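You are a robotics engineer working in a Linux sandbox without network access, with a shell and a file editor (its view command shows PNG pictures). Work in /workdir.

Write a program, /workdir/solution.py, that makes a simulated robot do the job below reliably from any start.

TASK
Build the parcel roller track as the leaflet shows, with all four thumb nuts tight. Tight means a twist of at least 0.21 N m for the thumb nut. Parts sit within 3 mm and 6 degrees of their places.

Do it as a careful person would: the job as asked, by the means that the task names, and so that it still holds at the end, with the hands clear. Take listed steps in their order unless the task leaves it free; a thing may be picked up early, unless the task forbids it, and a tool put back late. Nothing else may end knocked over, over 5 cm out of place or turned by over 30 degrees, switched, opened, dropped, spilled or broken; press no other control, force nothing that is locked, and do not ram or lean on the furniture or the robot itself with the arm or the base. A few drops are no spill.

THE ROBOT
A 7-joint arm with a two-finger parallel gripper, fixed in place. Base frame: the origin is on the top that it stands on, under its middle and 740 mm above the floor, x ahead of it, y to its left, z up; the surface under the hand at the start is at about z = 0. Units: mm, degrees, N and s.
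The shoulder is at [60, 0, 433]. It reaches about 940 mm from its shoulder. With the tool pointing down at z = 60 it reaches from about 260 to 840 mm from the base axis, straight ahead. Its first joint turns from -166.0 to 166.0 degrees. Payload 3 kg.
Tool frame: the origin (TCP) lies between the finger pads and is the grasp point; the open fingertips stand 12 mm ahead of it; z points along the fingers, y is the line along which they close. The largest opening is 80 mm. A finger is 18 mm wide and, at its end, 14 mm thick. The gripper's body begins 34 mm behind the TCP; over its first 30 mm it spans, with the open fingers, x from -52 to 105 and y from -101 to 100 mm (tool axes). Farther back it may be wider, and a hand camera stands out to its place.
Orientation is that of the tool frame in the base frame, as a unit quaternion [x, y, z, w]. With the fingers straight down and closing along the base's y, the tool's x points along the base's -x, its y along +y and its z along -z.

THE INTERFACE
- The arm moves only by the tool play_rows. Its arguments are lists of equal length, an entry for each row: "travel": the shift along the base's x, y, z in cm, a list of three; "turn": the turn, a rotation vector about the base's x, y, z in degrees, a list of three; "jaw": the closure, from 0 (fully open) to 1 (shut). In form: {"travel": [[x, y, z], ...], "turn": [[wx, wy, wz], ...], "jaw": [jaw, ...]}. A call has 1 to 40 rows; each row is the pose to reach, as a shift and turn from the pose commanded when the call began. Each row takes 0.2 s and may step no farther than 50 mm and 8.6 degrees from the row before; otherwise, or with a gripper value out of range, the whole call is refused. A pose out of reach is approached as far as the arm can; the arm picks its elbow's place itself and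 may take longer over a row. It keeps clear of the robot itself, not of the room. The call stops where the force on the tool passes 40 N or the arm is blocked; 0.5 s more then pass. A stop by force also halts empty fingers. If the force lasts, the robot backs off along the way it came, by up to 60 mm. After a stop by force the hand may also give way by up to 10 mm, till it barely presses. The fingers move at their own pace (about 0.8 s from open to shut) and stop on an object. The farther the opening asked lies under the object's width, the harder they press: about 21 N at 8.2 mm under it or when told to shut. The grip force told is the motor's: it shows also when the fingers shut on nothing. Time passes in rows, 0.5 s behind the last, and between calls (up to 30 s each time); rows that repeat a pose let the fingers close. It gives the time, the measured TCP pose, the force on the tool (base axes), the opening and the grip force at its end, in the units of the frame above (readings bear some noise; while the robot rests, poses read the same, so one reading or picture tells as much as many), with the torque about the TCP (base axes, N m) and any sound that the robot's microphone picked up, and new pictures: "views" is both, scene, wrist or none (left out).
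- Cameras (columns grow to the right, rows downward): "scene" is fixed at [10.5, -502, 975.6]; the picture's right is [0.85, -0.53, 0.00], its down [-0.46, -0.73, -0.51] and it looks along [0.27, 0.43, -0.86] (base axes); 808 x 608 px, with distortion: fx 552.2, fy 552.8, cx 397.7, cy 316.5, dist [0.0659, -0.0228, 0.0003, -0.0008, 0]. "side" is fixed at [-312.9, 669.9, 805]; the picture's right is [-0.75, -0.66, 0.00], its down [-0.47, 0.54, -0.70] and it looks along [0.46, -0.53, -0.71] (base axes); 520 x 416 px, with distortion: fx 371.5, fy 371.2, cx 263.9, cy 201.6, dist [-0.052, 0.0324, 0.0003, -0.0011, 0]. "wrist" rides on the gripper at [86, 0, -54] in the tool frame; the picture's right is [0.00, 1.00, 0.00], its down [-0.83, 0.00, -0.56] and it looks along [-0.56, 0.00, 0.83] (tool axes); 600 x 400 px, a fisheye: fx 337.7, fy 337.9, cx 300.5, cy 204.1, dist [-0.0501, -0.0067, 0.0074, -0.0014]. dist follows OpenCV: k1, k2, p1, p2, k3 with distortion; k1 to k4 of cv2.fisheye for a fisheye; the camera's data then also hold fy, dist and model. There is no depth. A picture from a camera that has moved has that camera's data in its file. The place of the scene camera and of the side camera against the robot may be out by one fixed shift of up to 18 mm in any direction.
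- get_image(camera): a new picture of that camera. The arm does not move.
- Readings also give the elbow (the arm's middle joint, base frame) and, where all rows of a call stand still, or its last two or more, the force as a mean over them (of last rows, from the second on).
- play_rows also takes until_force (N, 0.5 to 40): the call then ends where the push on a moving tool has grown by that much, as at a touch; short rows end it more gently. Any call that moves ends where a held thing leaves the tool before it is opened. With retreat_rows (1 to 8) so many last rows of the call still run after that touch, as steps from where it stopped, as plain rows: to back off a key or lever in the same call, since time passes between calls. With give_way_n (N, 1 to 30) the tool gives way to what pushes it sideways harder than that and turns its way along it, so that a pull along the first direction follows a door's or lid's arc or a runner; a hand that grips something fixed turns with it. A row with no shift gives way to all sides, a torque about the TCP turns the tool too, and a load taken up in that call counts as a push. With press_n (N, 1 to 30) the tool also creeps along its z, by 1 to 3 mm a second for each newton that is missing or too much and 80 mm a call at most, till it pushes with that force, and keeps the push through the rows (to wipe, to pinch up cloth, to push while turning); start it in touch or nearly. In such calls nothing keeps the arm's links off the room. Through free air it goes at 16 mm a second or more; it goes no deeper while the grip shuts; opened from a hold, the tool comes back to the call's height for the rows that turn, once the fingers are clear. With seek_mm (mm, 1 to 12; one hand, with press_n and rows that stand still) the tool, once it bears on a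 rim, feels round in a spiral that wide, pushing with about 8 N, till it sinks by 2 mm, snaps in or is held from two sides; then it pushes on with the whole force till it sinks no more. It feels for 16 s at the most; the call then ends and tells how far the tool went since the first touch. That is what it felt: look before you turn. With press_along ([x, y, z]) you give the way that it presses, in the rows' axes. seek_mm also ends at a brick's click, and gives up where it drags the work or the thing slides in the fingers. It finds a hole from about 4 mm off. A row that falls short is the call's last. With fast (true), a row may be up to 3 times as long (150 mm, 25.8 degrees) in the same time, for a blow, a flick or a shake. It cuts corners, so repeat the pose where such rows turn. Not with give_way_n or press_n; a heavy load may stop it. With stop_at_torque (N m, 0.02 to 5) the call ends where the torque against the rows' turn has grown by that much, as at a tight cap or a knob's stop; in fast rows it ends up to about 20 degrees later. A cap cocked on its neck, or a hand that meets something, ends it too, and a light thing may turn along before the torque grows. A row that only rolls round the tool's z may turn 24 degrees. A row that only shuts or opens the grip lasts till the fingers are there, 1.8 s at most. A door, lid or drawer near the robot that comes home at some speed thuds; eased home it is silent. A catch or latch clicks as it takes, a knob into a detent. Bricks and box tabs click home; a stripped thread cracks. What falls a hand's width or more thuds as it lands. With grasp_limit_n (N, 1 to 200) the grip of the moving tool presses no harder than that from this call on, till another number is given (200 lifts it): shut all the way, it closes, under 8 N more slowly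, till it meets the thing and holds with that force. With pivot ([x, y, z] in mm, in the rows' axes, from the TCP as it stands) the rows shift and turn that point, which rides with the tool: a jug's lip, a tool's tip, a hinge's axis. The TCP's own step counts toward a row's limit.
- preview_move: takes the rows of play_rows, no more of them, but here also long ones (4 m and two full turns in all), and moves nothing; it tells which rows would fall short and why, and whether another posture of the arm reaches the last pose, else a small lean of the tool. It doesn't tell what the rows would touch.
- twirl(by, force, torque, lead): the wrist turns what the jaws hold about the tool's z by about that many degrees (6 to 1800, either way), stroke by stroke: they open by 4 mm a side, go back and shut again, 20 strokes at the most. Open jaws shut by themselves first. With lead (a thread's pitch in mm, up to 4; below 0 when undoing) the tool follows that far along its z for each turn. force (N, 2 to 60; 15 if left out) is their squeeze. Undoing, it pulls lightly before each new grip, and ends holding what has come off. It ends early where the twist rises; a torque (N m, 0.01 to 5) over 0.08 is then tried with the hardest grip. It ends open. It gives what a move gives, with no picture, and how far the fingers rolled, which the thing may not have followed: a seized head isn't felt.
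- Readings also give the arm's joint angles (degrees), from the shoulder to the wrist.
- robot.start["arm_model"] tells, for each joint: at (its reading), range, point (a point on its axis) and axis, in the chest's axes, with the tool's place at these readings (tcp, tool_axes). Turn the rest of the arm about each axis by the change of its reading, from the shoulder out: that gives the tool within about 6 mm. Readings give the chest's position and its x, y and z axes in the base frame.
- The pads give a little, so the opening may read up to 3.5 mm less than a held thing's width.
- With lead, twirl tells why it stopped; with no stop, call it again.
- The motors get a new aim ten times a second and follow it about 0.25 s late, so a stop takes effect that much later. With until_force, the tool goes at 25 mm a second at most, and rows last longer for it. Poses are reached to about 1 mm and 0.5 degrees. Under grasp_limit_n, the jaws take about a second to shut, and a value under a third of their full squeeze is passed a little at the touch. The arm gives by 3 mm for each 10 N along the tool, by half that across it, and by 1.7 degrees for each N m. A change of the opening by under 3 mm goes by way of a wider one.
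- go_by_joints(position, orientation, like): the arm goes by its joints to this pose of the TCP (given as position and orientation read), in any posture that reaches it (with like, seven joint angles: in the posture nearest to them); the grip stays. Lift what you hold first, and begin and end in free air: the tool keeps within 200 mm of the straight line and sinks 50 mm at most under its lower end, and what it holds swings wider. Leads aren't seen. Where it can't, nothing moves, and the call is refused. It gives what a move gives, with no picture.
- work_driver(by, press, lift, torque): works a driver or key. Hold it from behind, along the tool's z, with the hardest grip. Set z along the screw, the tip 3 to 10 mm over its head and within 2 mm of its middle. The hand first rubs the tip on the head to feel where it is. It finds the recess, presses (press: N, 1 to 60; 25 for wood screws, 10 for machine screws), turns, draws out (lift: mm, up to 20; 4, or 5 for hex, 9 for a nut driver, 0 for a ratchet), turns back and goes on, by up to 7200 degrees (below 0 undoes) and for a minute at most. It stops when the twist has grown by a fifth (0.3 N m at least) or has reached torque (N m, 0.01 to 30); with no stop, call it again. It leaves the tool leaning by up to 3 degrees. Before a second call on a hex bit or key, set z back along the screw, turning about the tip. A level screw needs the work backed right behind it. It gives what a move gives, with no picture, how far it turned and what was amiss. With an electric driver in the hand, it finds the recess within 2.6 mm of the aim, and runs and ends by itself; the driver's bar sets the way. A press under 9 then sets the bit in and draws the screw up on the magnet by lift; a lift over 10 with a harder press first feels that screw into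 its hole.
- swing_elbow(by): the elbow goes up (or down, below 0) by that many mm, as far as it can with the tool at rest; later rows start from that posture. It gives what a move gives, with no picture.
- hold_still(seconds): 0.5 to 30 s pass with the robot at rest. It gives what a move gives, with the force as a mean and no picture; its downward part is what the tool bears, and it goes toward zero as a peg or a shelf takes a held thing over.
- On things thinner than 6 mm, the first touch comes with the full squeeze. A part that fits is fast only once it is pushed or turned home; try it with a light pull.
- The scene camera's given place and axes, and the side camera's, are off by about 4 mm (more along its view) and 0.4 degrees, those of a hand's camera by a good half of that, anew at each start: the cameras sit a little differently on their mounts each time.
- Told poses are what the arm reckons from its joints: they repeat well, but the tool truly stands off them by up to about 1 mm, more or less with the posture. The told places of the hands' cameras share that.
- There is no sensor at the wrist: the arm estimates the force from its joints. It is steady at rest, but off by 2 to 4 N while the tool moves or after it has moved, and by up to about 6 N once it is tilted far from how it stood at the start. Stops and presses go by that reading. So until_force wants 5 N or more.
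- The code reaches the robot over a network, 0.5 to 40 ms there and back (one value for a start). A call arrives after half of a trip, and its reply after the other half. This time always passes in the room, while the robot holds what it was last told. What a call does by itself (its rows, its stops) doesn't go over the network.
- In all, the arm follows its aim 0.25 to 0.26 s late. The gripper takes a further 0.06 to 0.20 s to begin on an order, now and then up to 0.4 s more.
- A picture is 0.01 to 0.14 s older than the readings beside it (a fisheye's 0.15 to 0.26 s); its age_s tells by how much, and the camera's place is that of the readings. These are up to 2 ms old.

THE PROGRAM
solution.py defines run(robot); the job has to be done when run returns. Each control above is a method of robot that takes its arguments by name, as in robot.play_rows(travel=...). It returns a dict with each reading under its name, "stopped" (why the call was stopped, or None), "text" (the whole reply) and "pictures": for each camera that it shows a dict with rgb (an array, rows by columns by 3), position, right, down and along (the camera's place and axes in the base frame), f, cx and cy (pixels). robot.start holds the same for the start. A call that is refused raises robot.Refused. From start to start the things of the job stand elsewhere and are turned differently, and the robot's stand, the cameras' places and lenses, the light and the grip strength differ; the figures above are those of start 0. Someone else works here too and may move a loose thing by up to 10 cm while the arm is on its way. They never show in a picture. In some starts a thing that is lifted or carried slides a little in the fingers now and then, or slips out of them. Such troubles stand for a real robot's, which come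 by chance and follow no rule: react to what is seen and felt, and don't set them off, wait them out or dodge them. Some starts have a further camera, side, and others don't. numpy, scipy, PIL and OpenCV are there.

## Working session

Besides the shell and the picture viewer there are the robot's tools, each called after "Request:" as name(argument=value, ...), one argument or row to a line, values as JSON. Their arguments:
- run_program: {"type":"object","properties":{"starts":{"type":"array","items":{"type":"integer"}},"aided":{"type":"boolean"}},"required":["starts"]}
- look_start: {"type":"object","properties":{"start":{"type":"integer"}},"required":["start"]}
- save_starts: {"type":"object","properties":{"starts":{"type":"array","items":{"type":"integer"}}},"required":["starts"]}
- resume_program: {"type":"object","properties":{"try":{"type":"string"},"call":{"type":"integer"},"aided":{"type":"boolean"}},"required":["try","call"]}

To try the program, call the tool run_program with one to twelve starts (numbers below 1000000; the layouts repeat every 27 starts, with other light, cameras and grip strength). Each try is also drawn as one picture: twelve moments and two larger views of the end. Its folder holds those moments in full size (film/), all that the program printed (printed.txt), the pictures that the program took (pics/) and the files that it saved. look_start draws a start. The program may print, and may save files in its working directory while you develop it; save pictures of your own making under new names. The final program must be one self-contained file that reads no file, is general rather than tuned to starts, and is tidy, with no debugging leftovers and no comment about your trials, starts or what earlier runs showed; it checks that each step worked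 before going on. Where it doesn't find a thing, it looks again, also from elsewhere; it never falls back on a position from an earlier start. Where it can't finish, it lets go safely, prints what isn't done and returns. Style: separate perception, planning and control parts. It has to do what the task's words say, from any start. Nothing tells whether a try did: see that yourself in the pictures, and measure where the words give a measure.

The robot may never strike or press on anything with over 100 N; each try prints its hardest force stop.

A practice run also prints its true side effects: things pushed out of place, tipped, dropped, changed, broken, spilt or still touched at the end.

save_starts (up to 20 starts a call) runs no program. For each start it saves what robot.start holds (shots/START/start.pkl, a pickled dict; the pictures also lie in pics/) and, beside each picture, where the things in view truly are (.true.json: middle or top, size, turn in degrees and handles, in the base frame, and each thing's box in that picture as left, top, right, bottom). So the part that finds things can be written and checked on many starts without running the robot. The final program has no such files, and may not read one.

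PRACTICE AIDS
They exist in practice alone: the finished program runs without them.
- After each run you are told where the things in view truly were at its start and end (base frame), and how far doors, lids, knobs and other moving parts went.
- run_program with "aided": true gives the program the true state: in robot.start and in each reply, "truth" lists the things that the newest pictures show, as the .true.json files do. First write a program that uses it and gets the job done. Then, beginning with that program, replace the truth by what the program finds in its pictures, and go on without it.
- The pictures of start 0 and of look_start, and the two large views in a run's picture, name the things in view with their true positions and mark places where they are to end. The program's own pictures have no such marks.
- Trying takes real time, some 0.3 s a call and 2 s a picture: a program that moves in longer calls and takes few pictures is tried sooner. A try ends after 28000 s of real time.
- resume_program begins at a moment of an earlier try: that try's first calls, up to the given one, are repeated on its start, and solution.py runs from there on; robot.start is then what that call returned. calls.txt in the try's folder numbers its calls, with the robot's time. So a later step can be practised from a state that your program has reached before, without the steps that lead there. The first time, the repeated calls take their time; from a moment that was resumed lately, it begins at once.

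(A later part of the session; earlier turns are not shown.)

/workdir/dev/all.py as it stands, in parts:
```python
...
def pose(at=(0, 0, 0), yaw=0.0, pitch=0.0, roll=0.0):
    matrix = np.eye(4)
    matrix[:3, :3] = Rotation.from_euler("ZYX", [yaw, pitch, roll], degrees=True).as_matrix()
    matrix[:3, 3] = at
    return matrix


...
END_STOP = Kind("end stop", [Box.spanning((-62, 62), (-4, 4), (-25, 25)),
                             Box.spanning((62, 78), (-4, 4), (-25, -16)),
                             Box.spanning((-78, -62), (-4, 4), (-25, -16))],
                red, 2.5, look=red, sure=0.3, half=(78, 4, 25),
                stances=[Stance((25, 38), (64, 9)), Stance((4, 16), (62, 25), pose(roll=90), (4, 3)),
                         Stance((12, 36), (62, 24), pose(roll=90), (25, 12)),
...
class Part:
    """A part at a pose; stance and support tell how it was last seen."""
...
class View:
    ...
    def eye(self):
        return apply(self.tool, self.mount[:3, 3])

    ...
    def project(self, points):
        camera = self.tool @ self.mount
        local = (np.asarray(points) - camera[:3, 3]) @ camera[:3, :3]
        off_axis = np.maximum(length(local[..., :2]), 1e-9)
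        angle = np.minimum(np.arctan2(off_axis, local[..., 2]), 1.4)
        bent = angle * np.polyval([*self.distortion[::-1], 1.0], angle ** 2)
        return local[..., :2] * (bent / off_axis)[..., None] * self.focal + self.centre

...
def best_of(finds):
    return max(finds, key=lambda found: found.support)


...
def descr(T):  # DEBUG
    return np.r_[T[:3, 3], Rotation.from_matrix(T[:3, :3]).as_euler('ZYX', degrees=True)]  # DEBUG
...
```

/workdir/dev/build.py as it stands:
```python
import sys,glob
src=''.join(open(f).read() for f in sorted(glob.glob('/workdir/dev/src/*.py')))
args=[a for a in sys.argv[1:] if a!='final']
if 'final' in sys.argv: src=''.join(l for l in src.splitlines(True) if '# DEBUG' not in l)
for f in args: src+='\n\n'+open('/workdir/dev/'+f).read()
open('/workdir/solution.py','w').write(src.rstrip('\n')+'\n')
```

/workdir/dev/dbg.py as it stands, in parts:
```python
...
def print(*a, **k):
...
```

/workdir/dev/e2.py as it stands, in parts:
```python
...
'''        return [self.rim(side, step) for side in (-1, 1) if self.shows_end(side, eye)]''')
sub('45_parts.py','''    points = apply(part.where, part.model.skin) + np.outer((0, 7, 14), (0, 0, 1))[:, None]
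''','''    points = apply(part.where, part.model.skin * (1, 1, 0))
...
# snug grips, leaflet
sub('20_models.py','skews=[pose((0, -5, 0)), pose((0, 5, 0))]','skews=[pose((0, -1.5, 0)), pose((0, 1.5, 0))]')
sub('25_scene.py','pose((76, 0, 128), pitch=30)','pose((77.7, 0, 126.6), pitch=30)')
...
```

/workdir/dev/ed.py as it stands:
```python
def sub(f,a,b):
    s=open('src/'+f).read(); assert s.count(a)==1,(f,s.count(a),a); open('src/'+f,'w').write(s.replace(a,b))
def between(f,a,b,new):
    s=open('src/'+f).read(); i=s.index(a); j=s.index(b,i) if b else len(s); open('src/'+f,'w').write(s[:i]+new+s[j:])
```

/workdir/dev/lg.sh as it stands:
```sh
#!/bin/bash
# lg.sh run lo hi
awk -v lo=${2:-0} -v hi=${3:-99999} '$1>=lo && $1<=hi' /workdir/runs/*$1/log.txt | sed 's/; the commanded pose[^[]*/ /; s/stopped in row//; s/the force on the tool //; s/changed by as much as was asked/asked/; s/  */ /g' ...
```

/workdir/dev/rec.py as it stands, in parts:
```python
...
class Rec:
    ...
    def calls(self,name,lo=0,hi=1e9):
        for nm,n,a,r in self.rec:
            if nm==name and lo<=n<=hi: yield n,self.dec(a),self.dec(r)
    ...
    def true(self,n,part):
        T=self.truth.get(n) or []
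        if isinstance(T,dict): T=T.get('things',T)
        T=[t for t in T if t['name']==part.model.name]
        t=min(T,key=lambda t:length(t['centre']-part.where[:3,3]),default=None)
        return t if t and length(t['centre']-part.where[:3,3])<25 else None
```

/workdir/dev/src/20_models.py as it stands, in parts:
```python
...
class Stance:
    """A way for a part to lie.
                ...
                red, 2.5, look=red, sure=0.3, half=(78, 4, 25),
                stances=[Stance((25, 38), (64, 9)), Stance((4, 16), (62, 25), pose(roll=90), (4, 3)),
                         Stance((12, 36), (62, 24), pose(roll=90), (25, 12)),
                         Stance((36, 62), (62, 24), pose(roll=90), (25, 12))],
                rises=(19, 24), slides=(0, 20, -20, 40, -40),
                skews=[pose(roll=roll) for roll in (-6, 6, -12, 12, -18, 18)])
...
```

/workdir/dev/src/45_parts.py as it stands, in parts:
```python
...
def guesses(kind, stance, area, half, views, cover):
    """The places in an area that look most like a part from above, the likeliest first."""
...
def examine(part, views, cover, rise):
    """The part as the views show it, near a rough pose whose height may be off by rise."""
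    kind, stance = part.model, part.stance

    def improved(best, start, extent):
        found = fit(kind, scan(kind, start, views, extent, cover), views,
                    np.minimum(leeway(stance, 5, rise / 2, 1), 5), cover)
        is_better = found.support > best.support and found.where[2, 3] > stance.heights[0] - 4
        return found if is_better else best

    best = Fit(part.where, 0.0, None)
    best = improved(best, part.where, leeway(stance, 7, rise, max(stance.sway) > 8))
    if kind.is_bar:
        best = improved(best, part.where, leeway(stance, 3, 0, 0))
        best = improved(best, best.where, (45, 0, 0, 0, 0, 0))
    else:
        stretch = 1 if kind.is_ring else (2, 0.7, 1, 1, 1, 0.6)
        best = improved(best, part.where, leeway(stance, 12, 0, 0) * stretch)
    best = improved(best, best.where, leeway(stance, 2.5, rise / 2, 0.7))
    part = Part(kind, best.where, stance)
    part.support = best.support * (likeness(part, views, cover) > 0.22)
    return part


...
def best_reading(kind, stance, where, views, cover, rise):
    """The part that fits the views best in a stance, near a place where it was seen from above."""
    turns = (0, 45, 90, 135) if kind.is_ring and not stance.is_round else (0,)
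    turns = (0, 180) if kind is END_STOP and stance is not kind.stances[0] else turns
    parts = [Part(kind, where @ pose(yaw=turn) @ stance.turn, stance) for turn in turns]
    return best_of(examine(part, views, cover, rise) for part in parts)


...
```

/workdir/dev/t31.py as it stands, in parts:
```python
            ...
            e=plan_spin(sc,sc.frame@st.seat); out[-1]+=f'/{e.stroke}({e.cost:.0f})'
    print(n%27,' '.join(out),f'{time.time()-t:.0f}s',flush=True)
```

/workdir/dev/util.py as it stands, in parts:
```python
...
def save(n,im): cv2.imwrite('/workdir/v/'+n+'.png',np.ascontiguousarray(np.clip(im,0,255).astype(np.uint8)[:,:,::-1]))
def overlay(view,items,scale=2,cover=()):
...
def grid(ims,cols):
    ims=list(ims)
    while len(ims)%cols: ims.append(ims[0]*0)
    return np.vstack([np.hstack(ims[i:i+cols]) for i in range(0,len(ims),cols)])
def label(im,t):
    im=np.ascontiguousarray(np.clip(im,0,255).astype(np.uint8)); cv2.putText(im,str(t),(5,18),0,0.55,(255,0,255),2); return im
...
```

Request:
run_program(
  starts=[66,71,74,59],
  aided=true,
)

```text
start 66: the program ran to its end; ended at 561 s after 312 calls; force stops 0; side effects: none; picture: runs/045_start66/film.png
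truly, at the start (base frame, mm): track frame middle [283.0, 353.0, 45.0], turned -86.0 degrees; steel roller middle [91.0, 635.0, 15.0], turned 21.0 degrees; steel roller middle [83.0, 461.0, 15.0], turned -25.0 degrees; steel roller middle [310.0, 650.0, 23.0], turned 0.0 degrees; steel roller middle [360.0, 650.0, 23.0], turned 0.0 degrees; brake roller middle [460.0, 650.0, 23.0], turned 0.0 degrees; steel roller middle [410.0, 650.0, 23.0], turned 0.0 degrees; brake roller middle [510.0, 650.0, 23.0], turned 0.0 degrees; end stop middle [335.0, 790.0, 33.0], turned -90.0 degrees; keeper bar middle [367.0, 108.0, 20.0], turned 1.0 degrees; guide rail middle [370.0, 24.0, 24.0], turned 0.0 degrees; keeper bar middle [370.0, 66.0, 20.0], turned 0.0 degrees; guide rail middle [370.0, -18.0, 24.0], turned 0.0 degrees; spacer middle [442.0, 195.0, 10.0], turned 117.0 degrees; spacer middle [582.0, -111.0, 10.0], turned -138.0 degrees; spacer middle [448.0, -89.0, 18.0], turned 78.0 degrees
truly, at the end (base frame, mm): track frame middle [283.0, 353.0, 45.0], turned -86.0 degrees; steel roller middle [91.0, 635.0, 15.0], turned 21.0 degrees; steel roller middle [83.0, 461.0, 15.0], turned -25.0 degrees; steel roller middle [310.0, 650.0, 23.0], turned 0.0 degrees; steel roller middle [360.0, 650.0, 23.0], turned 0.0 degrees; brake roller middle [460.0, 650.0, 23.0], turned 0.0 degrees; steel roller middle [410.0, 650.0, 23.0], turned 0.0 degrees; brake roller middle [510.0, 650.0, 23.0], turned 0.0 degrees; end stop middle [305.0, 207.0, 46.0], turned -86.0 degrees; keeper bar middle [367.0, 108.0, 20.0], turned 1.0 degrees; guide rail middle [370.0, 24.0, 24.0], turned 0.0 degrees; keeper bar middle [370.0, 66.0, 20.0], turned 0.0 degrees; guide rail middle [370.0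, -18.0, 24.0], turned 0.0 degrees; spacer middle [442.0, 195.0, 10.0], turned 117.0 degrees; spacer middle [582.0, -111.0, 10.0], turned -138.0 degrees; spacer middle [448.0, -89.0, 18.0], turned 78.0 degrees
0 ## t0 06:57:16
53 ## let go 1 [262.5 707.1 153. ]
90 Setback: the end stop is not to be seen in its place.
106 Setback: the end stop lies otherwise than planned for.
115 Setback: the end stop lies otherwise than planned for.
124 Setback: the end stop lies otherwise than planned for.
131 Setback: the end stop lies otherwise than planned for.
166 Setback: the end stop did not settle in its place.
176 Setback: the end stop was not where it had been seen.
221 Setback: no end stop was in sight.
266 Setback: no end stop was in sight.
311 Setback: no end stop was in sight.
312 ##  in build
    self.advance()
    ~~~~~~~~~~~~^^
  File "solution.py", line 2759, in _advance2
    raise KeyboardInterrupt
KeyboardInterrupt

312 ## robot 561 s, real 827 s, cpu 128 s

start 71: the program ran to its end; ended at 395 s after 188 calls; force stops 0; side effects: none; picture: runs/045_start71/film.png
truly, at the start (base frame, mm): track frame middle [285.0, 214.0, 45.0], turned 92.0 degrees; steel roller middle [67.0, 543.0, 15.0], turned 69.0 degrees; steel roller middle [40.0, 277.0, 15.0], turned -58.0 degrees; steel roller middle [260.0, 500.0, 23.0], turned 0.0 degrees; steel roller middle [540.0, 509.0, 19.0], turned 99.0 degrees; brake roller middle [410.0, 500.0, 23.0], turned 0.0 degrees; steel roller middle [360.0, 500.0, 23.0], turned 0.0 degrees; brake roller middle [483.0, 657.0, 15.0], turned 104.0 degrees; end stop middle [285.0, 640.0, 33.0], turned -90.0 degrees; keeper bar middle [318.0, -47.0, 20.0], turned 0.0 degrees; guide rail middle [320.0, -126.0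, 24.0], turned 0.0 degrees; keeper bar middle [320.0, -84.0, 20.0], turned 0.0 degrees; guide rail middle [320.0, -168.0, 24.0], turned 0.0 degrees; spacer middle [245.0, -351.0, 10.0], turned 91.0 degrees; spacer middle [591.0, -175.0, 10.0], turned 98.0 degrees; spacer middle [106.0, -280.0, 10.0], turned 82.0 degrees
truly, at the end (base frame, mm): track frame middle [285.0, 214.0, 45.0], turned 92.0 degrees; steel roller middle [67.0, 543.0, 15.0], turned 69.0 degrees; steel roller middle [40.0, 277.0, 15.0], turned -58.0 degrees; steel roller middle [260.0, 500.0, 23.0], turned -1.0 degrees; steel roller middle [540.0, 509.0, 19.0], turned 99.0 degrees; brake roller middle [410.0, 500.0, 23.0], turned 0.0 degrees; steel roller middle [360.0, 500.0, 23.0], turned 0.0 degrees; end stop middle [405.0, 81.0, 4.0], turned 0.0 degrees; keeper bar middle [318.0, -47.0, 20.0], turned 0.0 degrees; guide rail middle [320.0, -126.0, 24.0], turned 0.0 degrees; keeper bar middle [320.0, -81.0, 20.0], turned -2.0 degrees; guide rail middle [320.0, -168.0, 24.0], turned 0.0 degrees; spacer middle [245.0, -351.0, 10.0], turned 91.0 degrees; spacer middle [591.0, -175.0, 10.0], turned 98.0 degrees; spacer middle [106.0, -280.0, 10.0], turned 82.0 degrees; spacer middle [246.0, -235.0, 18.0], turned -90.0 degrees
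0 ## t0 06:57:18
53 ## let go 1 [225.5 578.8 159.3]
78 Setback: something was in the way of the fingers at the end stop.
99 Setback: something was in the way of the fingers at the end stop.
114 Setback: the end stop has to be gripped anew.
154 Setback: the end stop slipped out of the fingers.
166 Setback: the hand cannot get at the end stop.
170 Setback: the hand cannot get at the end stop.
174 Setback: the hand cannot get at the end stop.
178 Setback: the hand cannot get at the end stop.
182 Setback: the hand cannot get at the end stop.
186 Setback: the hand cannot get at the end stop.
188 ##  in build
    self.advance()
    ~~~~~~~~~~~~^^
  File "solution.py", line 2759, in _advance2
    raise KeyboardInterrupt
KeyboardInterrupt

188 ## robot 396 s, real 572 s, cpu 117 s

start 74: the program ran to its end; ended at 405 s after 214 calls; force stops 0; side effects: none; picture: runs/045_start74/film.png
truly, at the start (base frame, mm): track frame middle [380.0, -40.0, 45.0], turned -132.0 degrees; steel roller middle [537.0, 240.0, 23.0], turned -45.0 degrees; steel roller middle [256.0, 173.0, 15.0], turned -24.0 degrees; steel roller middle [415.0, 259.0, 15.0], turned -44.0 degrees; steel roller middle [870.0, 201.0, 15.0], turned 32.0 degrees; brake roller middle [714.0, 63.0, 23.0], turned -45.0 degrees; steel roller middle [824.0, -34.0, 15.0], turned -174.0 degrees; brake roller middle [750.0, 28.0, 23.0], turned -45.0 degrees; end stop middle [725.0, 251.0, 33.0], turned -135.0 degrees; keeper bar middle [267.0, -256.0, 20.0], turned -45.0 degrees; guide rail middle [207.0, -321.0, 24.0], turned -45.0 degrees; keeper bar middle [237.0, -285.0, 20.0], turned -46.0 degrees; guide rail middle [173.0, -353.0, 24.0], turned -47.0 degrees; spacer middle [-48.0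, -247.0, 10.0], turned 89.0 degrees; spacer middle [121.0, -510.0, 10.0], turned 156.0 degrees; spacer middle [165.0, -555.0, 10.0], turned -43.0 degrees
truly, at the end (base frame, mm): track frame middle [380.0, -40.0, 45.0], turned -132.0 degrees; steel roller middle [537.0, 240.0, 23.0], turned -45.0 degrees; steel roller middle [256.0, 173.0, 15.0], turned -24.0 degrees; steel roller middle [415.0, 259.0, 15.0], turned -44.0 degrees; steel roller middle [870.0, 201.0, 15.0], turned 32.0 degrees; brake roller middle [714.0, 63.0, 23.0], turned -45.0 degrees; steel roller middle [824.0, -34.0, 15.0], turned -174.0 degrees; brake roller middle [750.0, 28.0, 23.0], turned -45.0 degrees; end stop middle [213.0, 348.0, 4.0], turned 134.0 degrees; keeper bar middle [267.0, -256.0, 20.0], turned -45.0 degrees; guide rail middle [207.0, -321.0, 24.0], turned -45.0 degrees; keeper bar middle [237.0, -285.0, 20.0], turned -46.0 degrees; guide rail middle [173.0, -353.0, 24.0], turned -47.0 degrees; spacer middle [-48.0, -247.0, 10.0], turned 89.0 degrees; spacer middle [121.0, -510.0, 10.0], turned 156.0 degrees; spacer middle [165.0, -555.0, 10.0], turned -43.0 degrees
0 ## t0 06:57:17
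55 ## let go 2 [383.  356.1 115.2]
73 Setback: the end stop has to be gripped anew.
104 Setback: the fingers missed the end stop.
120 Setback: the end stop has to be gripped anew.
140 Setback: the end stop lies otherwise than planned for.
152 Setback: the end stop lies otherwise than planned for.
164 Setback: the end stop lies otherwise than planned for.
176 Setback: the end stop lies otherwise than planned for.
188 Setback: the end stop lies otherwise than planned for.
200 Setback: the end stop lies otherwise than planned for.
212 Setback: the end stop lies otherwise than planned for.
214 ##  in build
    self.advance()
    ~~~~~~~~~~~~^^
  File "solution.py", line 2759, in _advance2
    raise KeyboardInterrupt
KeyboardInterrupt

214 ## robot 405 s, real 573 s, cpu 103 s

start 59: the program ran to its end; ended at 377 s after 189 calls; force stops 0; side effects: none; picture: runs/045_start59/film.png
truly, at the start (base frame, mm): track frame middle [252.0, 318.0, 45.0], turned -90.0 degrees; steel roller middle [17.0, 478.0, 15.0], turned -48.0 degrees; steel roller middle [159.0, 668.0, 22.0], turned -180.0 degrees; steel roller middle [260.0, 600.0, 23.0], turned 0.0 degrees; steel roller middle [310.0, 600.0, 23.0], turned 0.0 degrees; brake roller middle [556.0, 608.0, 15.0], turned 27.0 degrees; steel roller middle [360.0, 600.0, 23.0], turned 0.0 degrees; brake roller middle [460.0, 600.0, 23.0], turned 0.0 degrees; end stop middle [285.0, 740.0, 33.0], turned -90.0 degrees; keeper bar middle [320.0, 58.0, 20.0], turned 0.0 degrees; guide rail middle [320.0, -26.0, 24.0], turned 0.0 degrees; keeper bar middle [318.0, 16.0, 20.0], turned 2.0 degrees; guide rail middle [455.0, -72.0, 22.0], turned 0.0 degrees; spacer middle [190.0, -178.0, 18.0], turned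 -176.0 degrees; spacer middle [267.0, -213.0, 10.0], turned -31.0 degrees; spacer middle [490.0, -167.0, 10.0], turned 81.0 degrees
truly, at the end (base frame, mm): track frame middle [269.0, 313.0, 45.0], turned -86.0 degrees; steel roller middle [17.0, 478.0, 15.0], turned -48.0 degrees; steel roller middle [159.0, 668.0, 22.0], turned -180.0 degrees; steel roller middle [260.0, 600.0, 23.0], turned 0.0 degrees; steel roller middle [310.0, 600.0, 23.0], turned 0.0 degrees; brake roller middle [556.0, 608.0, 15.0], turned 27.0 degrees; steel roller middle [360.0, 600.0, 23.0], turned 0.0 degrees; brake roller middle [460.0, 600.0, 23.0], turned 0.0 degrees; end stop middle [282.0, 167.0, 55.0], turned -85.0 degrees; keeper bar middle [320.0, 58.0, 20.0], turned 0.0 degrees; guide rail middle [320.0, -26.0, 24.0], turned 0.0 degrees; keeper bar middle [318.0, 16.0, 20.0], turned 2.0 degrees; guide rail middle [455.0, -72.0, 22.0], turned 0.0 degrees; spacer middle [190.0, -178.0, 18.0], turned -176.0 degrees; spacer middle [267.0, -213.0, 10.0], turned -31.0 degrees; spacer middle [490.0, -167.0, 10.0], turned 81.0 degrees
0 ## t0 06:57:17
61 ## let go 2 [ 449.1 -242.1  114.5]
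105 Setback: the end stop lies otherwise than planned for.
112 Setback: the end stop lies otherwise than planned for.
125 Setback: the end stop has to be gripped anew.
147 Setback: the end stop lies otherwise than planned for.
188 ## t1 07:06:29
189 The roller track is built and its four nuts are tight.
189 ## robot 377 s, real 553 s, cpu 89 s
```

Request:
resume_program(
  try="043_start90",
  call=346,
  aided=true,
)

```text
start 90: the program ran to its end; ended at 818 s after 126 calls; force stops 0; side effects: none; picture: runs/046_start90/film.png
truly, at the start (base frame, mm): track frame middle [297.0, 170.0, 45.0], turned -91.0 degrees; steel roller middle [210.0, 450.0, 23.0], turned 0.0 degrees; steel roller middle [260.0, 450.0, 23.0], turned 0.0 degrees; steel roller middle [310.0, 450.0, 23.0], turned 0.0 degrees; steel roller middle [85.0, 420.0, 15.0], turned -158.0 degrees; brake roller middle [611.0, 493.0, 15.0], turned 35.0 degrees; steel roller middle [410.0, 450.0, 23.0], turned 0.0 degrees; brake roller middle [336.0, 668.0, 15.0], turned 60.0 degrees; end stop middle [335.0, 590.0, 33.0], turned -90.0 degrees; keeper bar middle [370.0, -92.0, 20.0], turned 0.0 degrees; guide rail middle [370.0, -176.0, 24.0], turned 0.0 degrees; keeper bar middle [369.0, -134.0, 20.0], turned 0.0 degrees; guide rail middle [410.0, -232.0, 24.0], turned 178.0 degrees; spacer middle [500.0, -364.0, 10.0], turned -7.0 degrees; spacer middle [192.0, -287.0, 10.0], turned 145.0 degrees; spacer middle [510.0, -313.0, 10.0], turned -72.0 degrees
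truly, at the end (base frame, mm): track frame middle [297.0, 170.0, 45.0], turned -91.0 degrees; steel roller middle [297.0, 184.0, 34.0], turned 89.0 degrees; steel roller middle [296.0, 99.0, 34.0], turned 89.0 degrees; steel roller middle [299.0, 267.0, 34.0], turned 89.0 degrees; steel roller middle [299.0, 310.0, 34.0], turned 89.0 degrees; brake roller middle [295.0, 58.0, 34.0], turned -91.0 degrees; steel roller middle [299.0, 226.0, 34.0], turned 89.0 degrees; brake roller middle [297.0, 142.0, 34.0], turned -91.0 degrees; end stop middle [295.0, 22.0, 55.0], turned -92.0 degrees; keeper bar middle [374.0, 167.0, 42.0], turned 89.0 degrees; guide rail middle [370.0, -176.0, 24.0], turned 0.0 degrees; keeper bar middle [220.0, 172.0, 42.0], turned -91.0 degrees; guide rail middle [410.0, -232.0, 24.0], turned 178.0 degrees; spacer middle [500.0, -364.0, 10.0], turned -7.0 degrees; spacer middle [192.0, -287.0, 10.0], turned 145.0 degrees; spacer middle [510.0, -313.0, 10.0], turned -72.0 degrees
0 ## t0 07:21:17
61 Setback: the keeper bar has to be gripped anew.
126 The roller track is built and its four nuts are tight.
126 ## robot 818 s, real 307 s, cpu 58 s
```

```bash
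cd /workdir/dev; ./lg.sh 045_start74 55 165 150; echo; ./lg.sh 045_start59 61 190 150
```

```text
 55 118 ## let go 2 [383. 356.1 115.2]
 62 127 search [(array([372.4, 316.2, 1. , 17.5, 0.1, 90. ]), 0.54)]
 62 127 end stop [147. 0. 55.]
 64 135 see [372.5 317.2 2.2 17.5 0.2 89.9] [0.1 1. 1.2] 0.59 0.59 1
 64 135 pick 17 [-0. -0. 0.] 0 59 [ 45. 29. 0. 144. -0. 8. 28.]
 67 142 see [372.6 316.8 2.7 17.6 0.2 89.9] [ 0.1 -0.4 0.5] 0.52 0.5 1
 70 148 miss [ 0.4 0.1 -0.4]
 71 150 gap 49.0
 73 152 Setback: the end stop has to be gripped anew.
 74 154 set down [211.6 347. 15.9] 0
 88 180 search [(array([ 211. , 347. , 1.2, -135.5, -0. , 87.9]), 0.52)]
 88 180 end stop [147. 0. 55.]
 90 188 see [ 210.8 347.4 1.1 -135.1 0.4 95.1] [-0.2 0.4 -0.1] 0.6 0.6 1
 90 188 pick 24 [-0. 24. 0.] 95 17 [ 96. 61. 1. 95. -42. 114. -104.]
 95 198 see [ 211.1 347.7 0.7 -135.3 0. 97.1] [ 0.3 0.2 -0.4] 0.44 0.37 1
 100 207 miss [0.4 0.2 0.4]
 101 208 gap 0.0
 104 213 Setback: the fingers missed the end stop.
 106 215 end stop [147. 0. 55.]
 111 224 see [ 221.2 337.9 2.6 -135.1 0.8 91.2] [10. -9.8 1.9] 0.48 0.48 1
 111 224 pick 17 [-0.2 -0. 0. ] 0 59 [ 65. 25. 0. 156. 1. -0. -161.]
 114 231 see [ 221.1 337.9 2.6 -134.9 0.5 91.7] [-0. 0.1 -0. ] 0.53 0.58 1
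 117 237 miss [-0.2 0.3 -0.1]
 118 238 gap 49.1
 120 241 Setback: the end stop has to be gripped anew.
 121 242 set down [212.1 347.5 15.8] 1
 133 264 search [(array([ 213.7, 346.9, 1.5, -136. , -0.3, 88.1]), 0.49)]
 133 264 end stop [147. 0. 55.]
 135 272 see [ 212.8 346.2 1. -135.7 0.2 95.3] [-0.9 -0.6 -0.5] 0.6 0.6 1
 135 272 pick 28 [-0. 24. 0.] 89 19 [ 99. 59. -3. 98. -38. 106. 74.]
 140 281 see [ 213.2 348.3 5.3 -136. -0.3 88.4] [0.4 2.1 4.3] 0.43 0.47 1
 140 281 Setback: the end stop lies otherwise than planned for.
 142 284 end stop [147. 0. 55.]
 147 292 see [ 212.6 346.5 1.2 -135.6 0.2 95.2] [-0.5 -1.8 -4.1] 0.6 0.6 1
 147 292 pick 27 [-0. 24. 0.] 89 19 [ 99. 59. -3. 98. -38. 106. 74.]
 152 301 see [ 212.8 348.9 6.5 -135.8 0.1 87.7] [0.2 2.4 5.3] 0.41 0.45 1
 152 301 Setback: the end stop lies otherwise than planned for.
 154 304 end stop [147. 0. 55.]
 159 312 see [ 212.7 346.4 1.2 -135.6 0.2 95.4] [-0. -2.5 -5.3] 0.59 0.59 1
 159 312 pick 28 [-0. 24. 0.] 89 19 [ 99. 59. -3. 98. -38. 106. 74.]
 164 321 see [ 212.9 348.3 5.6 -136. -0.3 88.5] [0.2 1.9 4.3] 0.42 0.45 1
 164 321 Setback: the end stop lies otherwise than planned for.

 61 133 ## let go 2 [ 449.1 -242.1 114.5]
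 68 144 search [(array([ 447.6, -254.3, 21.6, -179.1, 0. , 0. ]), 0.4)]
 68 144 stud 120 [ -7. 15. 20. 164. -62. 6. -16.]
 99 197 relocate [269. 313.1 0. -85.4 0. 0. ]
 99 197 end stop [147. 0. 55.]
 102 203 see [ 440.8 -240.4 21.3 -178.3 -2. 87.3] [-6.8 14. -0.3] 0.39 0.39 1
 102 203 pick 16 [ 0.2 -0. 0. ] 0 59 [-31. 27. -1. 144. 2. 10. -35.]
 105 212 see [ 445.5 -235.2 13.9 -179.1 0.2 66.5] [ 4.7 5.1 -7.5] 0.29 0.31 1
 105 212 Setback: the end stop lies otherwise than planned for.
 107 216 end stop [147. 0. 55.]
 109 225 see [ 443.6 -231.2 10.7 -179.1 0.2 86. ] [-1.9 4. -3.1] 0.39 0.39 2
 109 225 pick 18 [-0. 0. 0.] 0 59 [-31. 28. -0. 143. 0. 8. -32.]
 112 233 see [ 447.6 -235.1 2.6 -179.2 -0. 89.4] [ 4. -3.9 -8.1] 0.58 0.57 1
 112 233 Setback: the end stop lies otherwise than planned for.
 114 237 end stop [147. 0. 55.]
 116 245 see [ 447.6 -234.3 2.9 -179. -0.4 91.3] [0.1 0.8 0.3] 0.56 0.56 1
 116 245 pick 18 [0.1 0. 0. ] 0 59 [-31. 29. 0. 142. -0. 9. -32.]
 119 251 see [ 447.7 -234.6 3.4 -179. -0.4 91.6] [ 0. -0.3 0.5] 0.52 0.53 1
 122 257 miss [ 0.5 -0.2 -0.2]
 123 259 gap 48.9
 125 261 Setback: the end stop has to be gripped anew.
 126 263 set down [-145.9 -215.6 15.4] 0
 132 277 stop: 12: asked [-145.6 -215.7 17.9]
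 140 290 search [(array([-145.6, -216.2, 2. , -89.5, -0.2, 87.6]), 0.6)]
 140 290 end stop [147. 0. 55.]
 142 297 see [-145.9 -216.4 1.9 -89.6 1.8 88.9] [-0.3 -0.2 -0.1] 0.56 0.56 1
 142 297 pick 22 [-0. 24. 0.] 89 17 [-146. 59. -11. 99. 30. 113. 94.]
 147 305 see [-146.1 -216. 1.6 -89.4 0.2 81.8] [-0.3 0.4 -0.3] 0.4 0.41 1
 147 305 Setback: the end stop lies otherwise than planned for.
 149 308 end stop [147. 0. 55.]
 153 316 see [-145.9 -216.2 1. -89.3 -2.1 88.5] [ 0.2 -0.2 -0.6] 0.6 0.6 1
 153 316 pick 22 [-0. 24. 0.] 89 17 [-145. 59. -12. 99. 30. 113. -90.]
 158 325 see [-145.8 -216.9 3.1 -89.4 0.1 90.9] [ 0.1 -0.6 2.1] 0.48 0.46 1
 161 331 miss [-0.2 0. 0.3]
 162 332 gap 7.3
 164 335 place 4 2 [ 60. 19. -32. 148. -148. -18. -5.]
 174 353 held [ 1.1 -0.1 -6.4 0.1 0.5 0. ] 0.58
 174 353 frame 0.6 0.58
 179 364 wiggled to -5.0
 181 366 held [-0.2 0.1 0.9 -0. -0.1 -0.1] 0.63
 181 366 ends [1. 1.3]
 188 376 frame 0.1 0.57
 188 376 seat [ 0.4 0.9 -0.9 -0.1 0. 1.7] 0.58
 188 376 ## t1 07:06:29
 189 377 The roller track is built and its four nuts are tight.
 189 377 ## robot 377 s, real 553 s, cpu 89 s
```

```bash
cd /workdir/dev; ./lg.sh 045_start66 53 180 150; echo; ./lg.sh 045_start71 53 172 150
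```

```text
 53 121 ## let go 1 [262.5 707.1 153. ]
 59 129 search [(array([215.5, 793.8, 21.7, 129.9, 0. , -0. ]), 0.42)]
 59 129 end stop [147. 0. 55.]
 62 136 see [214.2 792.4 22.1 129.9 0. 0. ] [-1.3 -1.4 0.5] 0.49 0.49 0
 62 136 pick 6 [ 0. 19. 24.] 24 17 [ 76. 65. -1. 66. 33. 39. -78.]
 65 144 see [215.3 792.6 23.9 129.9 0. 0. ] [1.2 0.1 1.8] 0.45 0.58 0
 68 150 miss [ 0.3 -0.2 -0.2]
 69 151 gap 7.7
 71 154 place 1 2 [ 39. 9. -1. 157. 23. 37. -167.]
 76 160 held [ 1. -0. 0.4 0. 0.2 0.2] 0.19
 76 160 frame 0.8 0.57
 79 169 wiggled to -4.8
 81 171 held [1.3 0. 0.3 0. 0.2 0.2] 0.23
 81 171 ends [1.1 0.1]
 86 177 frame 0.4 0.6
 86 177 seat [ 0.2 1. -1.9 -0. -0.5 1.5] 0.1
 90 186 seat again [ 0.1 -0.1 -0.3 -0. -0.1 -1.2] 0.06
 90 186 Setback: the end stop is not to be seen in its place.
 94 190 frame 0.6 0.6
 94 190 seat [ 0. -0.1 -0.1 -0. -0.1 -1.1] 0.05
 96 193 seat again [ 0.3 0. 0.1 0. -0.2 -1.2] 0.05
 101 201 search [(array([ 307. , 248.5, 24.3, -176.5, -0. , 0. ]), 0.38)]
 101 201 end stop [147. 0. 55.]
 103 205 see [ 299.4 238.1 29.4 -176.5 -0.2 44.5] [ -7.6 -10.4 5.1] 0.42 0.41 2
 103 205 pick 15 [ 0. 19. -12.] 35 21 [ 56. 27. -4. 136. -12. 51. 62.]
 106 210 see [ 300.1 232.5 23.1 -178.2 -2.7 30.1] [ 0.7 -5.6 -6.3] 0.44 0.49 2
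 106 210 Setback: the end stop lies otherwise than planned for.
 108 214 end stop [147. 0. 55.]
 110 218 see [ 302.8 240.1 26.4 -176.4 0. -0. ] [2.7 7.5 3.3] 0.39 0.39 0
 110 218 pick 5 [-0. 19. 0.] 0 17 [ 45. 16. 0. 163. -1. 1. -138.]
 115 226 see [ 287.4 247.6 22.2 -176.6 0. -0. ] [-15.4 7.5 -4.2] 0.34 0.38 0
 115 226 Setback: the end stop lies otherwise than planned for.
 117 229 end stop [147. 0. 55.]
 121 238 see [ 284.6 232.3 23.6 -177.5 -1.6 45.9] [ -2.7 -15.3 1.4] 0.43 0.43 2
 121 238 pick 17 [-0. 19. 0.] 34 21 [ 58. 25. -2. 141. -24. 46. 76.]
 124 242 see [ 287.3 233.3 24.6 -176.8 -0.7 29.1] [2.7 1. 1.1] 0.41 0.5 2
 124 242 Setback: the end stop lies otherwise than planned for.
 126 246 end stop [147. 0. 55.]
 128 250 see [ 289.3 242.2 28.7 -176.4 2.2 8.2] [2. 8.9 4. ] 0.36 0.39 2
 128 250 pick 6 [-0. 19. 0.] 8 17 [ 47. 15. -3. 159. -37. 12. -102.]
 131 255 see [ 292.2 243.6 23.4 -176.4 -0.2 9.7] [ 2.9 1.5 -5.3] 0.45 0.36 2
 131 255 Setback: the end stop lies otherwise than planned for.
 133 259 end stop [147. 0. 55.]
 135 262 see [ 291.7 244.1 23.8 -176.5 0.3 9.2] [-0.4 0.5 0.5] 0.63 0.63 2
 135 262 pick 6 [-0. 19. 0.] 9 17 [ 74. 18. -21. 159. 1. 11. -131.]
 138 267 see [ 292.1 243.8 24.8 -176.3 -0.3 8.8] [ 0.4 -0.4 1. ] 0.57 0.53 2
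 142 274 miss [-0.5 0.2 -0.2]
 143 275 gap 7.6
 145 278 place 3 2 [ 40. 6. 1. 170. -1. 4. -142.]
 147 280 held [ -7.5 0.1 -2.8 -0.1 -11.3 -0.1] 0.35
 147 280 frame 0.4 0.55
 147 280 place 2 2 [ 37. 6. 4. 163. 18. 21. 19.]
 152 288 held [-2.9 -0.2 6.9 -0.1 2.1 0.1] 0.45
 157 300 wiggled to -4.8
 159 301 held [-1.8 -0.2 -6.7 0. 1.2 0.1] 0.57
 159 301 ends [-5. -7.8]
 164 309 frame 0.8 0.59
 164 309 seat [ 0.1 -0.2 -3.4 -0.3 -0.5 -1. ] 0.3
 166 311 seat again [ 0.2 0.2 -2.9 -0.3 -0.3 -0.2] 0.23
 166 311 Setback: the end stop did not settle in its place.
 167 313 end stop [147. 0. 55.]
 169 315 see [308.4 207.1 46.1 -2.3 -0.3 -0.2] [15.5 0.6 -6. ] 0.33 0.33 0
 169 315 pick 10 [ 0. 19. -12.] 12 17 [ 36. 10. 3. 160. 21. 20. 20.]
 172 321 see [308.4 207. 41.2 3.4 -0.3 -0.2] [ 0.1 -0. -5. ] 0.23 0.32 0
 176 328 search []
 176 328 Setback: the end stop was not where it had been seen.

 53 113 ## let go 1 [225.5 578.8 159.3]
 54 114 sound heard: thud
 60 125 search [(array([ 178.1, 600.1, 5.5, -177.1, 0.5, 82.3]), 0.57)]
 60 125 end stop [147. 0. 55.]
 63 135 see [ 179.1 599.6 7. -177. 0.6 79.9] [ 1. -0.4 1.5] 0.5 0.5 1
 63 135 pick 38 [-40.1 -0. 0. ] 0 59 [ 76. 44. -1. 107. 1. 28. 72.]
 68 147 see [ 179.1 599.9 7.5 -177.2 0.3 79.9] [0.1 0.3 0.5] 0.47 0.45 1
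 71 153 stop: 12: asked [219.6 603.7 20.5]
 71 153 miss [ 0.5 -1.7 5.7]
 73 156 stop: 5: asked [218.5 605. 20.2]
 73 156 miss [-0.5 -1.1 5.4]
 75 158 stop: 5: asked [219.8 599.9 20.4]
 75 158 miss [0.6 0.1 5.6]
 78 161 Setback: something was in the way of the fingers at the end stop.
 80 164 end stop [147. 0. 55.]
 84 174 see [ 178.9 599.6 7. -176.9 0.8 79.7] [-0.2 -0.3 -0.5] 0.5 0.5 1
 84 174 pick 41 [-20.1 -0. 0. ] 0 59 [ 76. 44. 1. 109. -1. 27. 74.]
 89 187 see [ 178.8 599.8 7.4 -177. 0.6 79.8] [-0.1 0.2 0.4] 0.46 0.42 1
 92 193 stop: 12: asked [199.9 601.8 20.5]
 92 193 miss [ 1.2 -0.8 5.7]
 94 196 stop: 5: asked [198.4 603.7 20.3]
 94 196 miss [-0.3 -0.8 5.5]
 96 198 stop: 4: asked [199.3 600. 20. ]
 96 198 miss [ 0.4 -1. 5.2]
 99 202 Setback: something was in the way of the fingers at the end stop.
 101 204 end stop [147. 0. 55.]
 103 209 see [ 178. 600.7 5.9 -177.2 0.9 78.3] [-0.8 0.9 -1.5] 0.55 0.55 1
 103 209 pick 39 [-0.1 0. 0. ] 0 59 [ 80. 43. -1. 110. 2. 27. -106.]
 106 215 see [ 178.7 600.3 7.3 -177. 0.5 81. ] [ 0.7 -0.5 1.4] 0.51 0.53 1
 111 223 miss [0.6 0.3 2.1]
 112 225 gap 49.3
 114 228 Setback: the end stop has to be gripped anew.
 115 229 set down [-147.3 -315.1 14.7] 1
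 126 252 stop: 12: asked [-147. -314.6 17.7]
 134 266 search [(array([-145. , -313.9, 1.9, -90.2, -0.4, 88.4]), 0.51)]
 134 266 end stop [147. 0. 55.]
 138 279 see [-144.9 -314.1 3.2 -90.1 -0.4 87.4] [ 0.1 -0.3 1.3] 0.5 0.5 1
 138 279 pick 23 [-0. 24. 0.] 81 19 [-144. 59. -4. 95. 35. 106. -78.]
 143 288 see [-145.2 -314.2 4.4 -90. 0.2 87.5] [-0.3 -0.1 1.1] 0.45 0.47 1
 146 294 miss [-0.1 0. 0.3]
 147 295 gap 7.6
 149 298 place 1 2 [ 56. 14. 2. 151. -2. 15. -122.]
 154 307 sound heard: thud
 154 307 stop: the held thing left the tool [457.4 -45.1 277.5]
 154 307 Setback: the end stop slipped out of the fingers.
 162 318 search [(array([404.1, 81.5, 1.2, 91.5, 0.2, 91.2]), 0.56)]
 162 318 end stop [147. 0. 55.]
 166 334 see [404.6 80.3 2.5 91.8 0.4 88.8] [ 0.5 -1.2 1.3] 0.46 0.46 1
 166 334 Setback: the hand cannot get at the end stop.
 168 339 end stop [147. 0. 55.]
 170 346 see [404.6 80.8 2.6 91.7 1. 88.8] [-0.1 0.5 0. ] 0.45 0.45 1
 170 346 Setback: the hand cannot get at the end stop.
 172 350 end stop [147. 0. 55.]
```

```bash
cd /workdir/dev; export OMP_NUM_THREADS=1; python3 build.py dbg.py; cat > t96.py <<'E'
from rec import *
ims=[]
for run,ns in (('045_start74',(90,95,140)),('045_start59',(102,147)),('045_start66',(62,))):
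    r=Rec(run)
    for n in ns:
        a=[(a,res) for m,a,res in r.calls('examine',n,n) if a[0].model is END_STOP][0]
        part,views=a[0][0],a[0][1]; v=views[-1]; t=r.true(n,a[1]); print(run,n,t and (t['centre'],t['yaw'],t.get('size')))
        w=a[1].where; c=v.project(w[:3,3]); im=overlay(v,[(END_STOP,w)],3); x,y=np.clip((c*3).astype(int)-(300,225),0,(1200,750)); ims.append(label(im[y:y+450,x:x+600],f'{run} {n}'))
save('a',grid(ims,3))
E
python3 t96.py
```

```text
045_start74 90 ([212.0, 349.0, 4.0], 135.0, [8.0, 156.0, 50.0])
045_start74 95 ([212.0, 349.0, 4.0], 135.0, [8.0, 156.0, 50.0])
045_start74 140 ([213.0, 348.0, 4.0], 134.0, [8.0, 156.0, 50.0])
045_start59 102 None
045_start59 147 ([-146.0, -216.0, 4.0], -180.0, [8.0, 156.0, 50.0])
045_start66 62 ([215.0, 793.0, 25.0], 40.0, [8.0, 156.0, 50.0])
```

View /workdir/v/a.png

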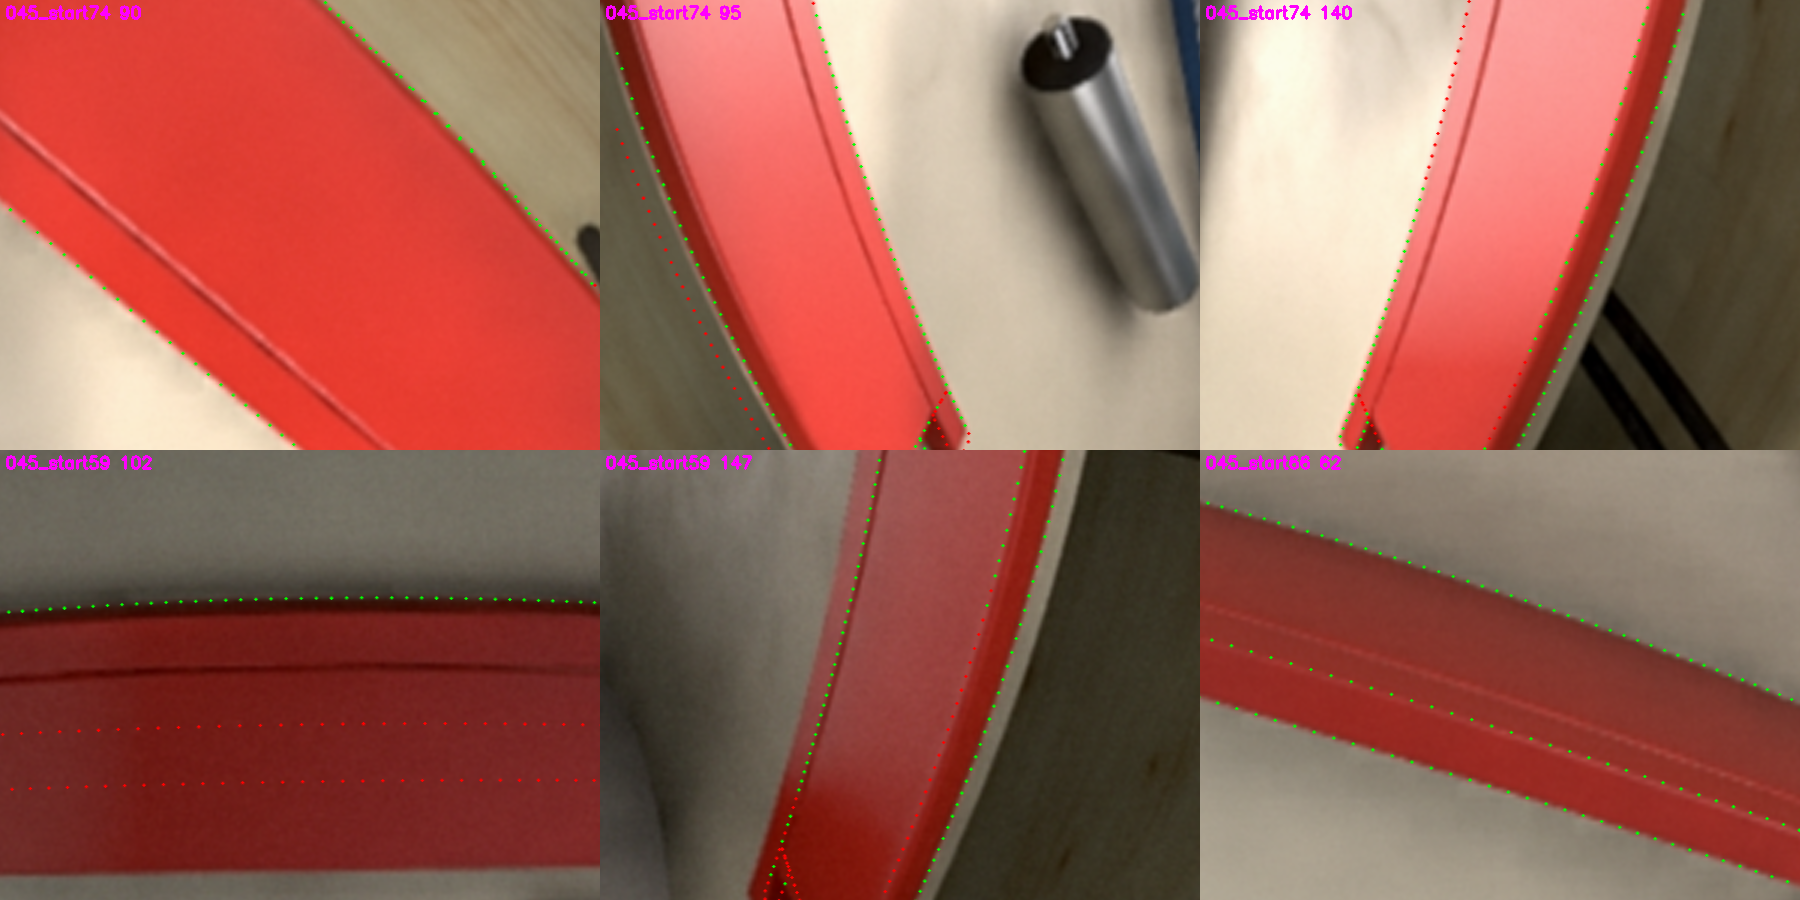

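```bash
cd /workdir/dev; export OMP_NUM_THREADS=1; python3 - <<'E'
from ed import *
between('20_models.py','''                stances=[Stance((25, 38), (64, 9)),''','''                rises=(19, 24)''','''                stances=[Stance((25, 38), (64, 9)), Stance((4, 4), (62, 25), pose(roll=90)),
                         Stance((10, 36), (62, 24), pose(roll=90), (25, 12)),
                         Stance((36, 62), (62, 24), pose(roll=90), (25, 12)),
                         Stance((25, 38), (70, 9), pose(roll=180), (9, 3))],
''')
sub('45_parts.py','''    kind, stance = part.model, part.stance

    def improved''','''    kind, stance = part.model, part.stance
    rise = min(rise, np.ptp(stance.heights))

    def improved''')
sub('45_parts.py','''    turns = (0, 180) if kind is END_STOP and stance is not kind.stances[0] else turns
''','''    turns = (0, 180) if kind is END_STOP and abs(stance.turn[2, 2]) < 0.5 else turns
''')
E
python3 build.py dbg.py; cat > t97.py <<'E'
from rec import *
for run in sys.argv[1:]:
    r=Rec(run); seen=set()
    for n,a,res in r.calls('examine'):
        part,views,cover,rise=a
        if part.model is not END_STOP or n in seen or not rise: continue
        seen.add(n); kind=END_STOP; area=pose(part.where[:3,3]*(1,1,0)); out=[]; t=time.time()
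        for stance in kind.stances:
            c=[best_reading(kind,stance,w,views,cover,np.ptp(stance.heights)/2) for w in guesses(kind,stance,area,(90,90),views,cover)[:1]]
            out.append(c[0] if c else Part(kind,np.eye(4)))
        b=best_of(out); T=[t for t in r.truth.get(n) or [] if t['name']=='end stop']
        print(run,n,len(views),f'{res.support:.2f}',np.array([o.support for o in out]).round(2),out.index(b),descr(b.where).round(),T and T[0]['centre'],f'{time.time()-t:.0f}s',flush=True)
E
(python3 t97.py 045_start74 045_start59 043_start89 043_start90 042_start110 > t97a.log 2>&1 &); python3 t97.py 045_start66 045_start71 042_start113 042_start95 042_start132 043_start104; sleep 10; cat t97a.log
```

```text
Traceback (most recent call last):
  File "/workdir/dev/t97.py", line 2, in <module>
    for run in sys.argv[1:]:
               ^^^
NameError: name 'sys' is not defined. Did you forget to import 'sys'?Traceback (most recent call last):
  File "/workdir/dev/t97.py", line 2, in <module>
    for run in sys.argv[1:]:
               ^^^
NameError: name 'sys' is not defined. Did you forget to import 'sys'?
```

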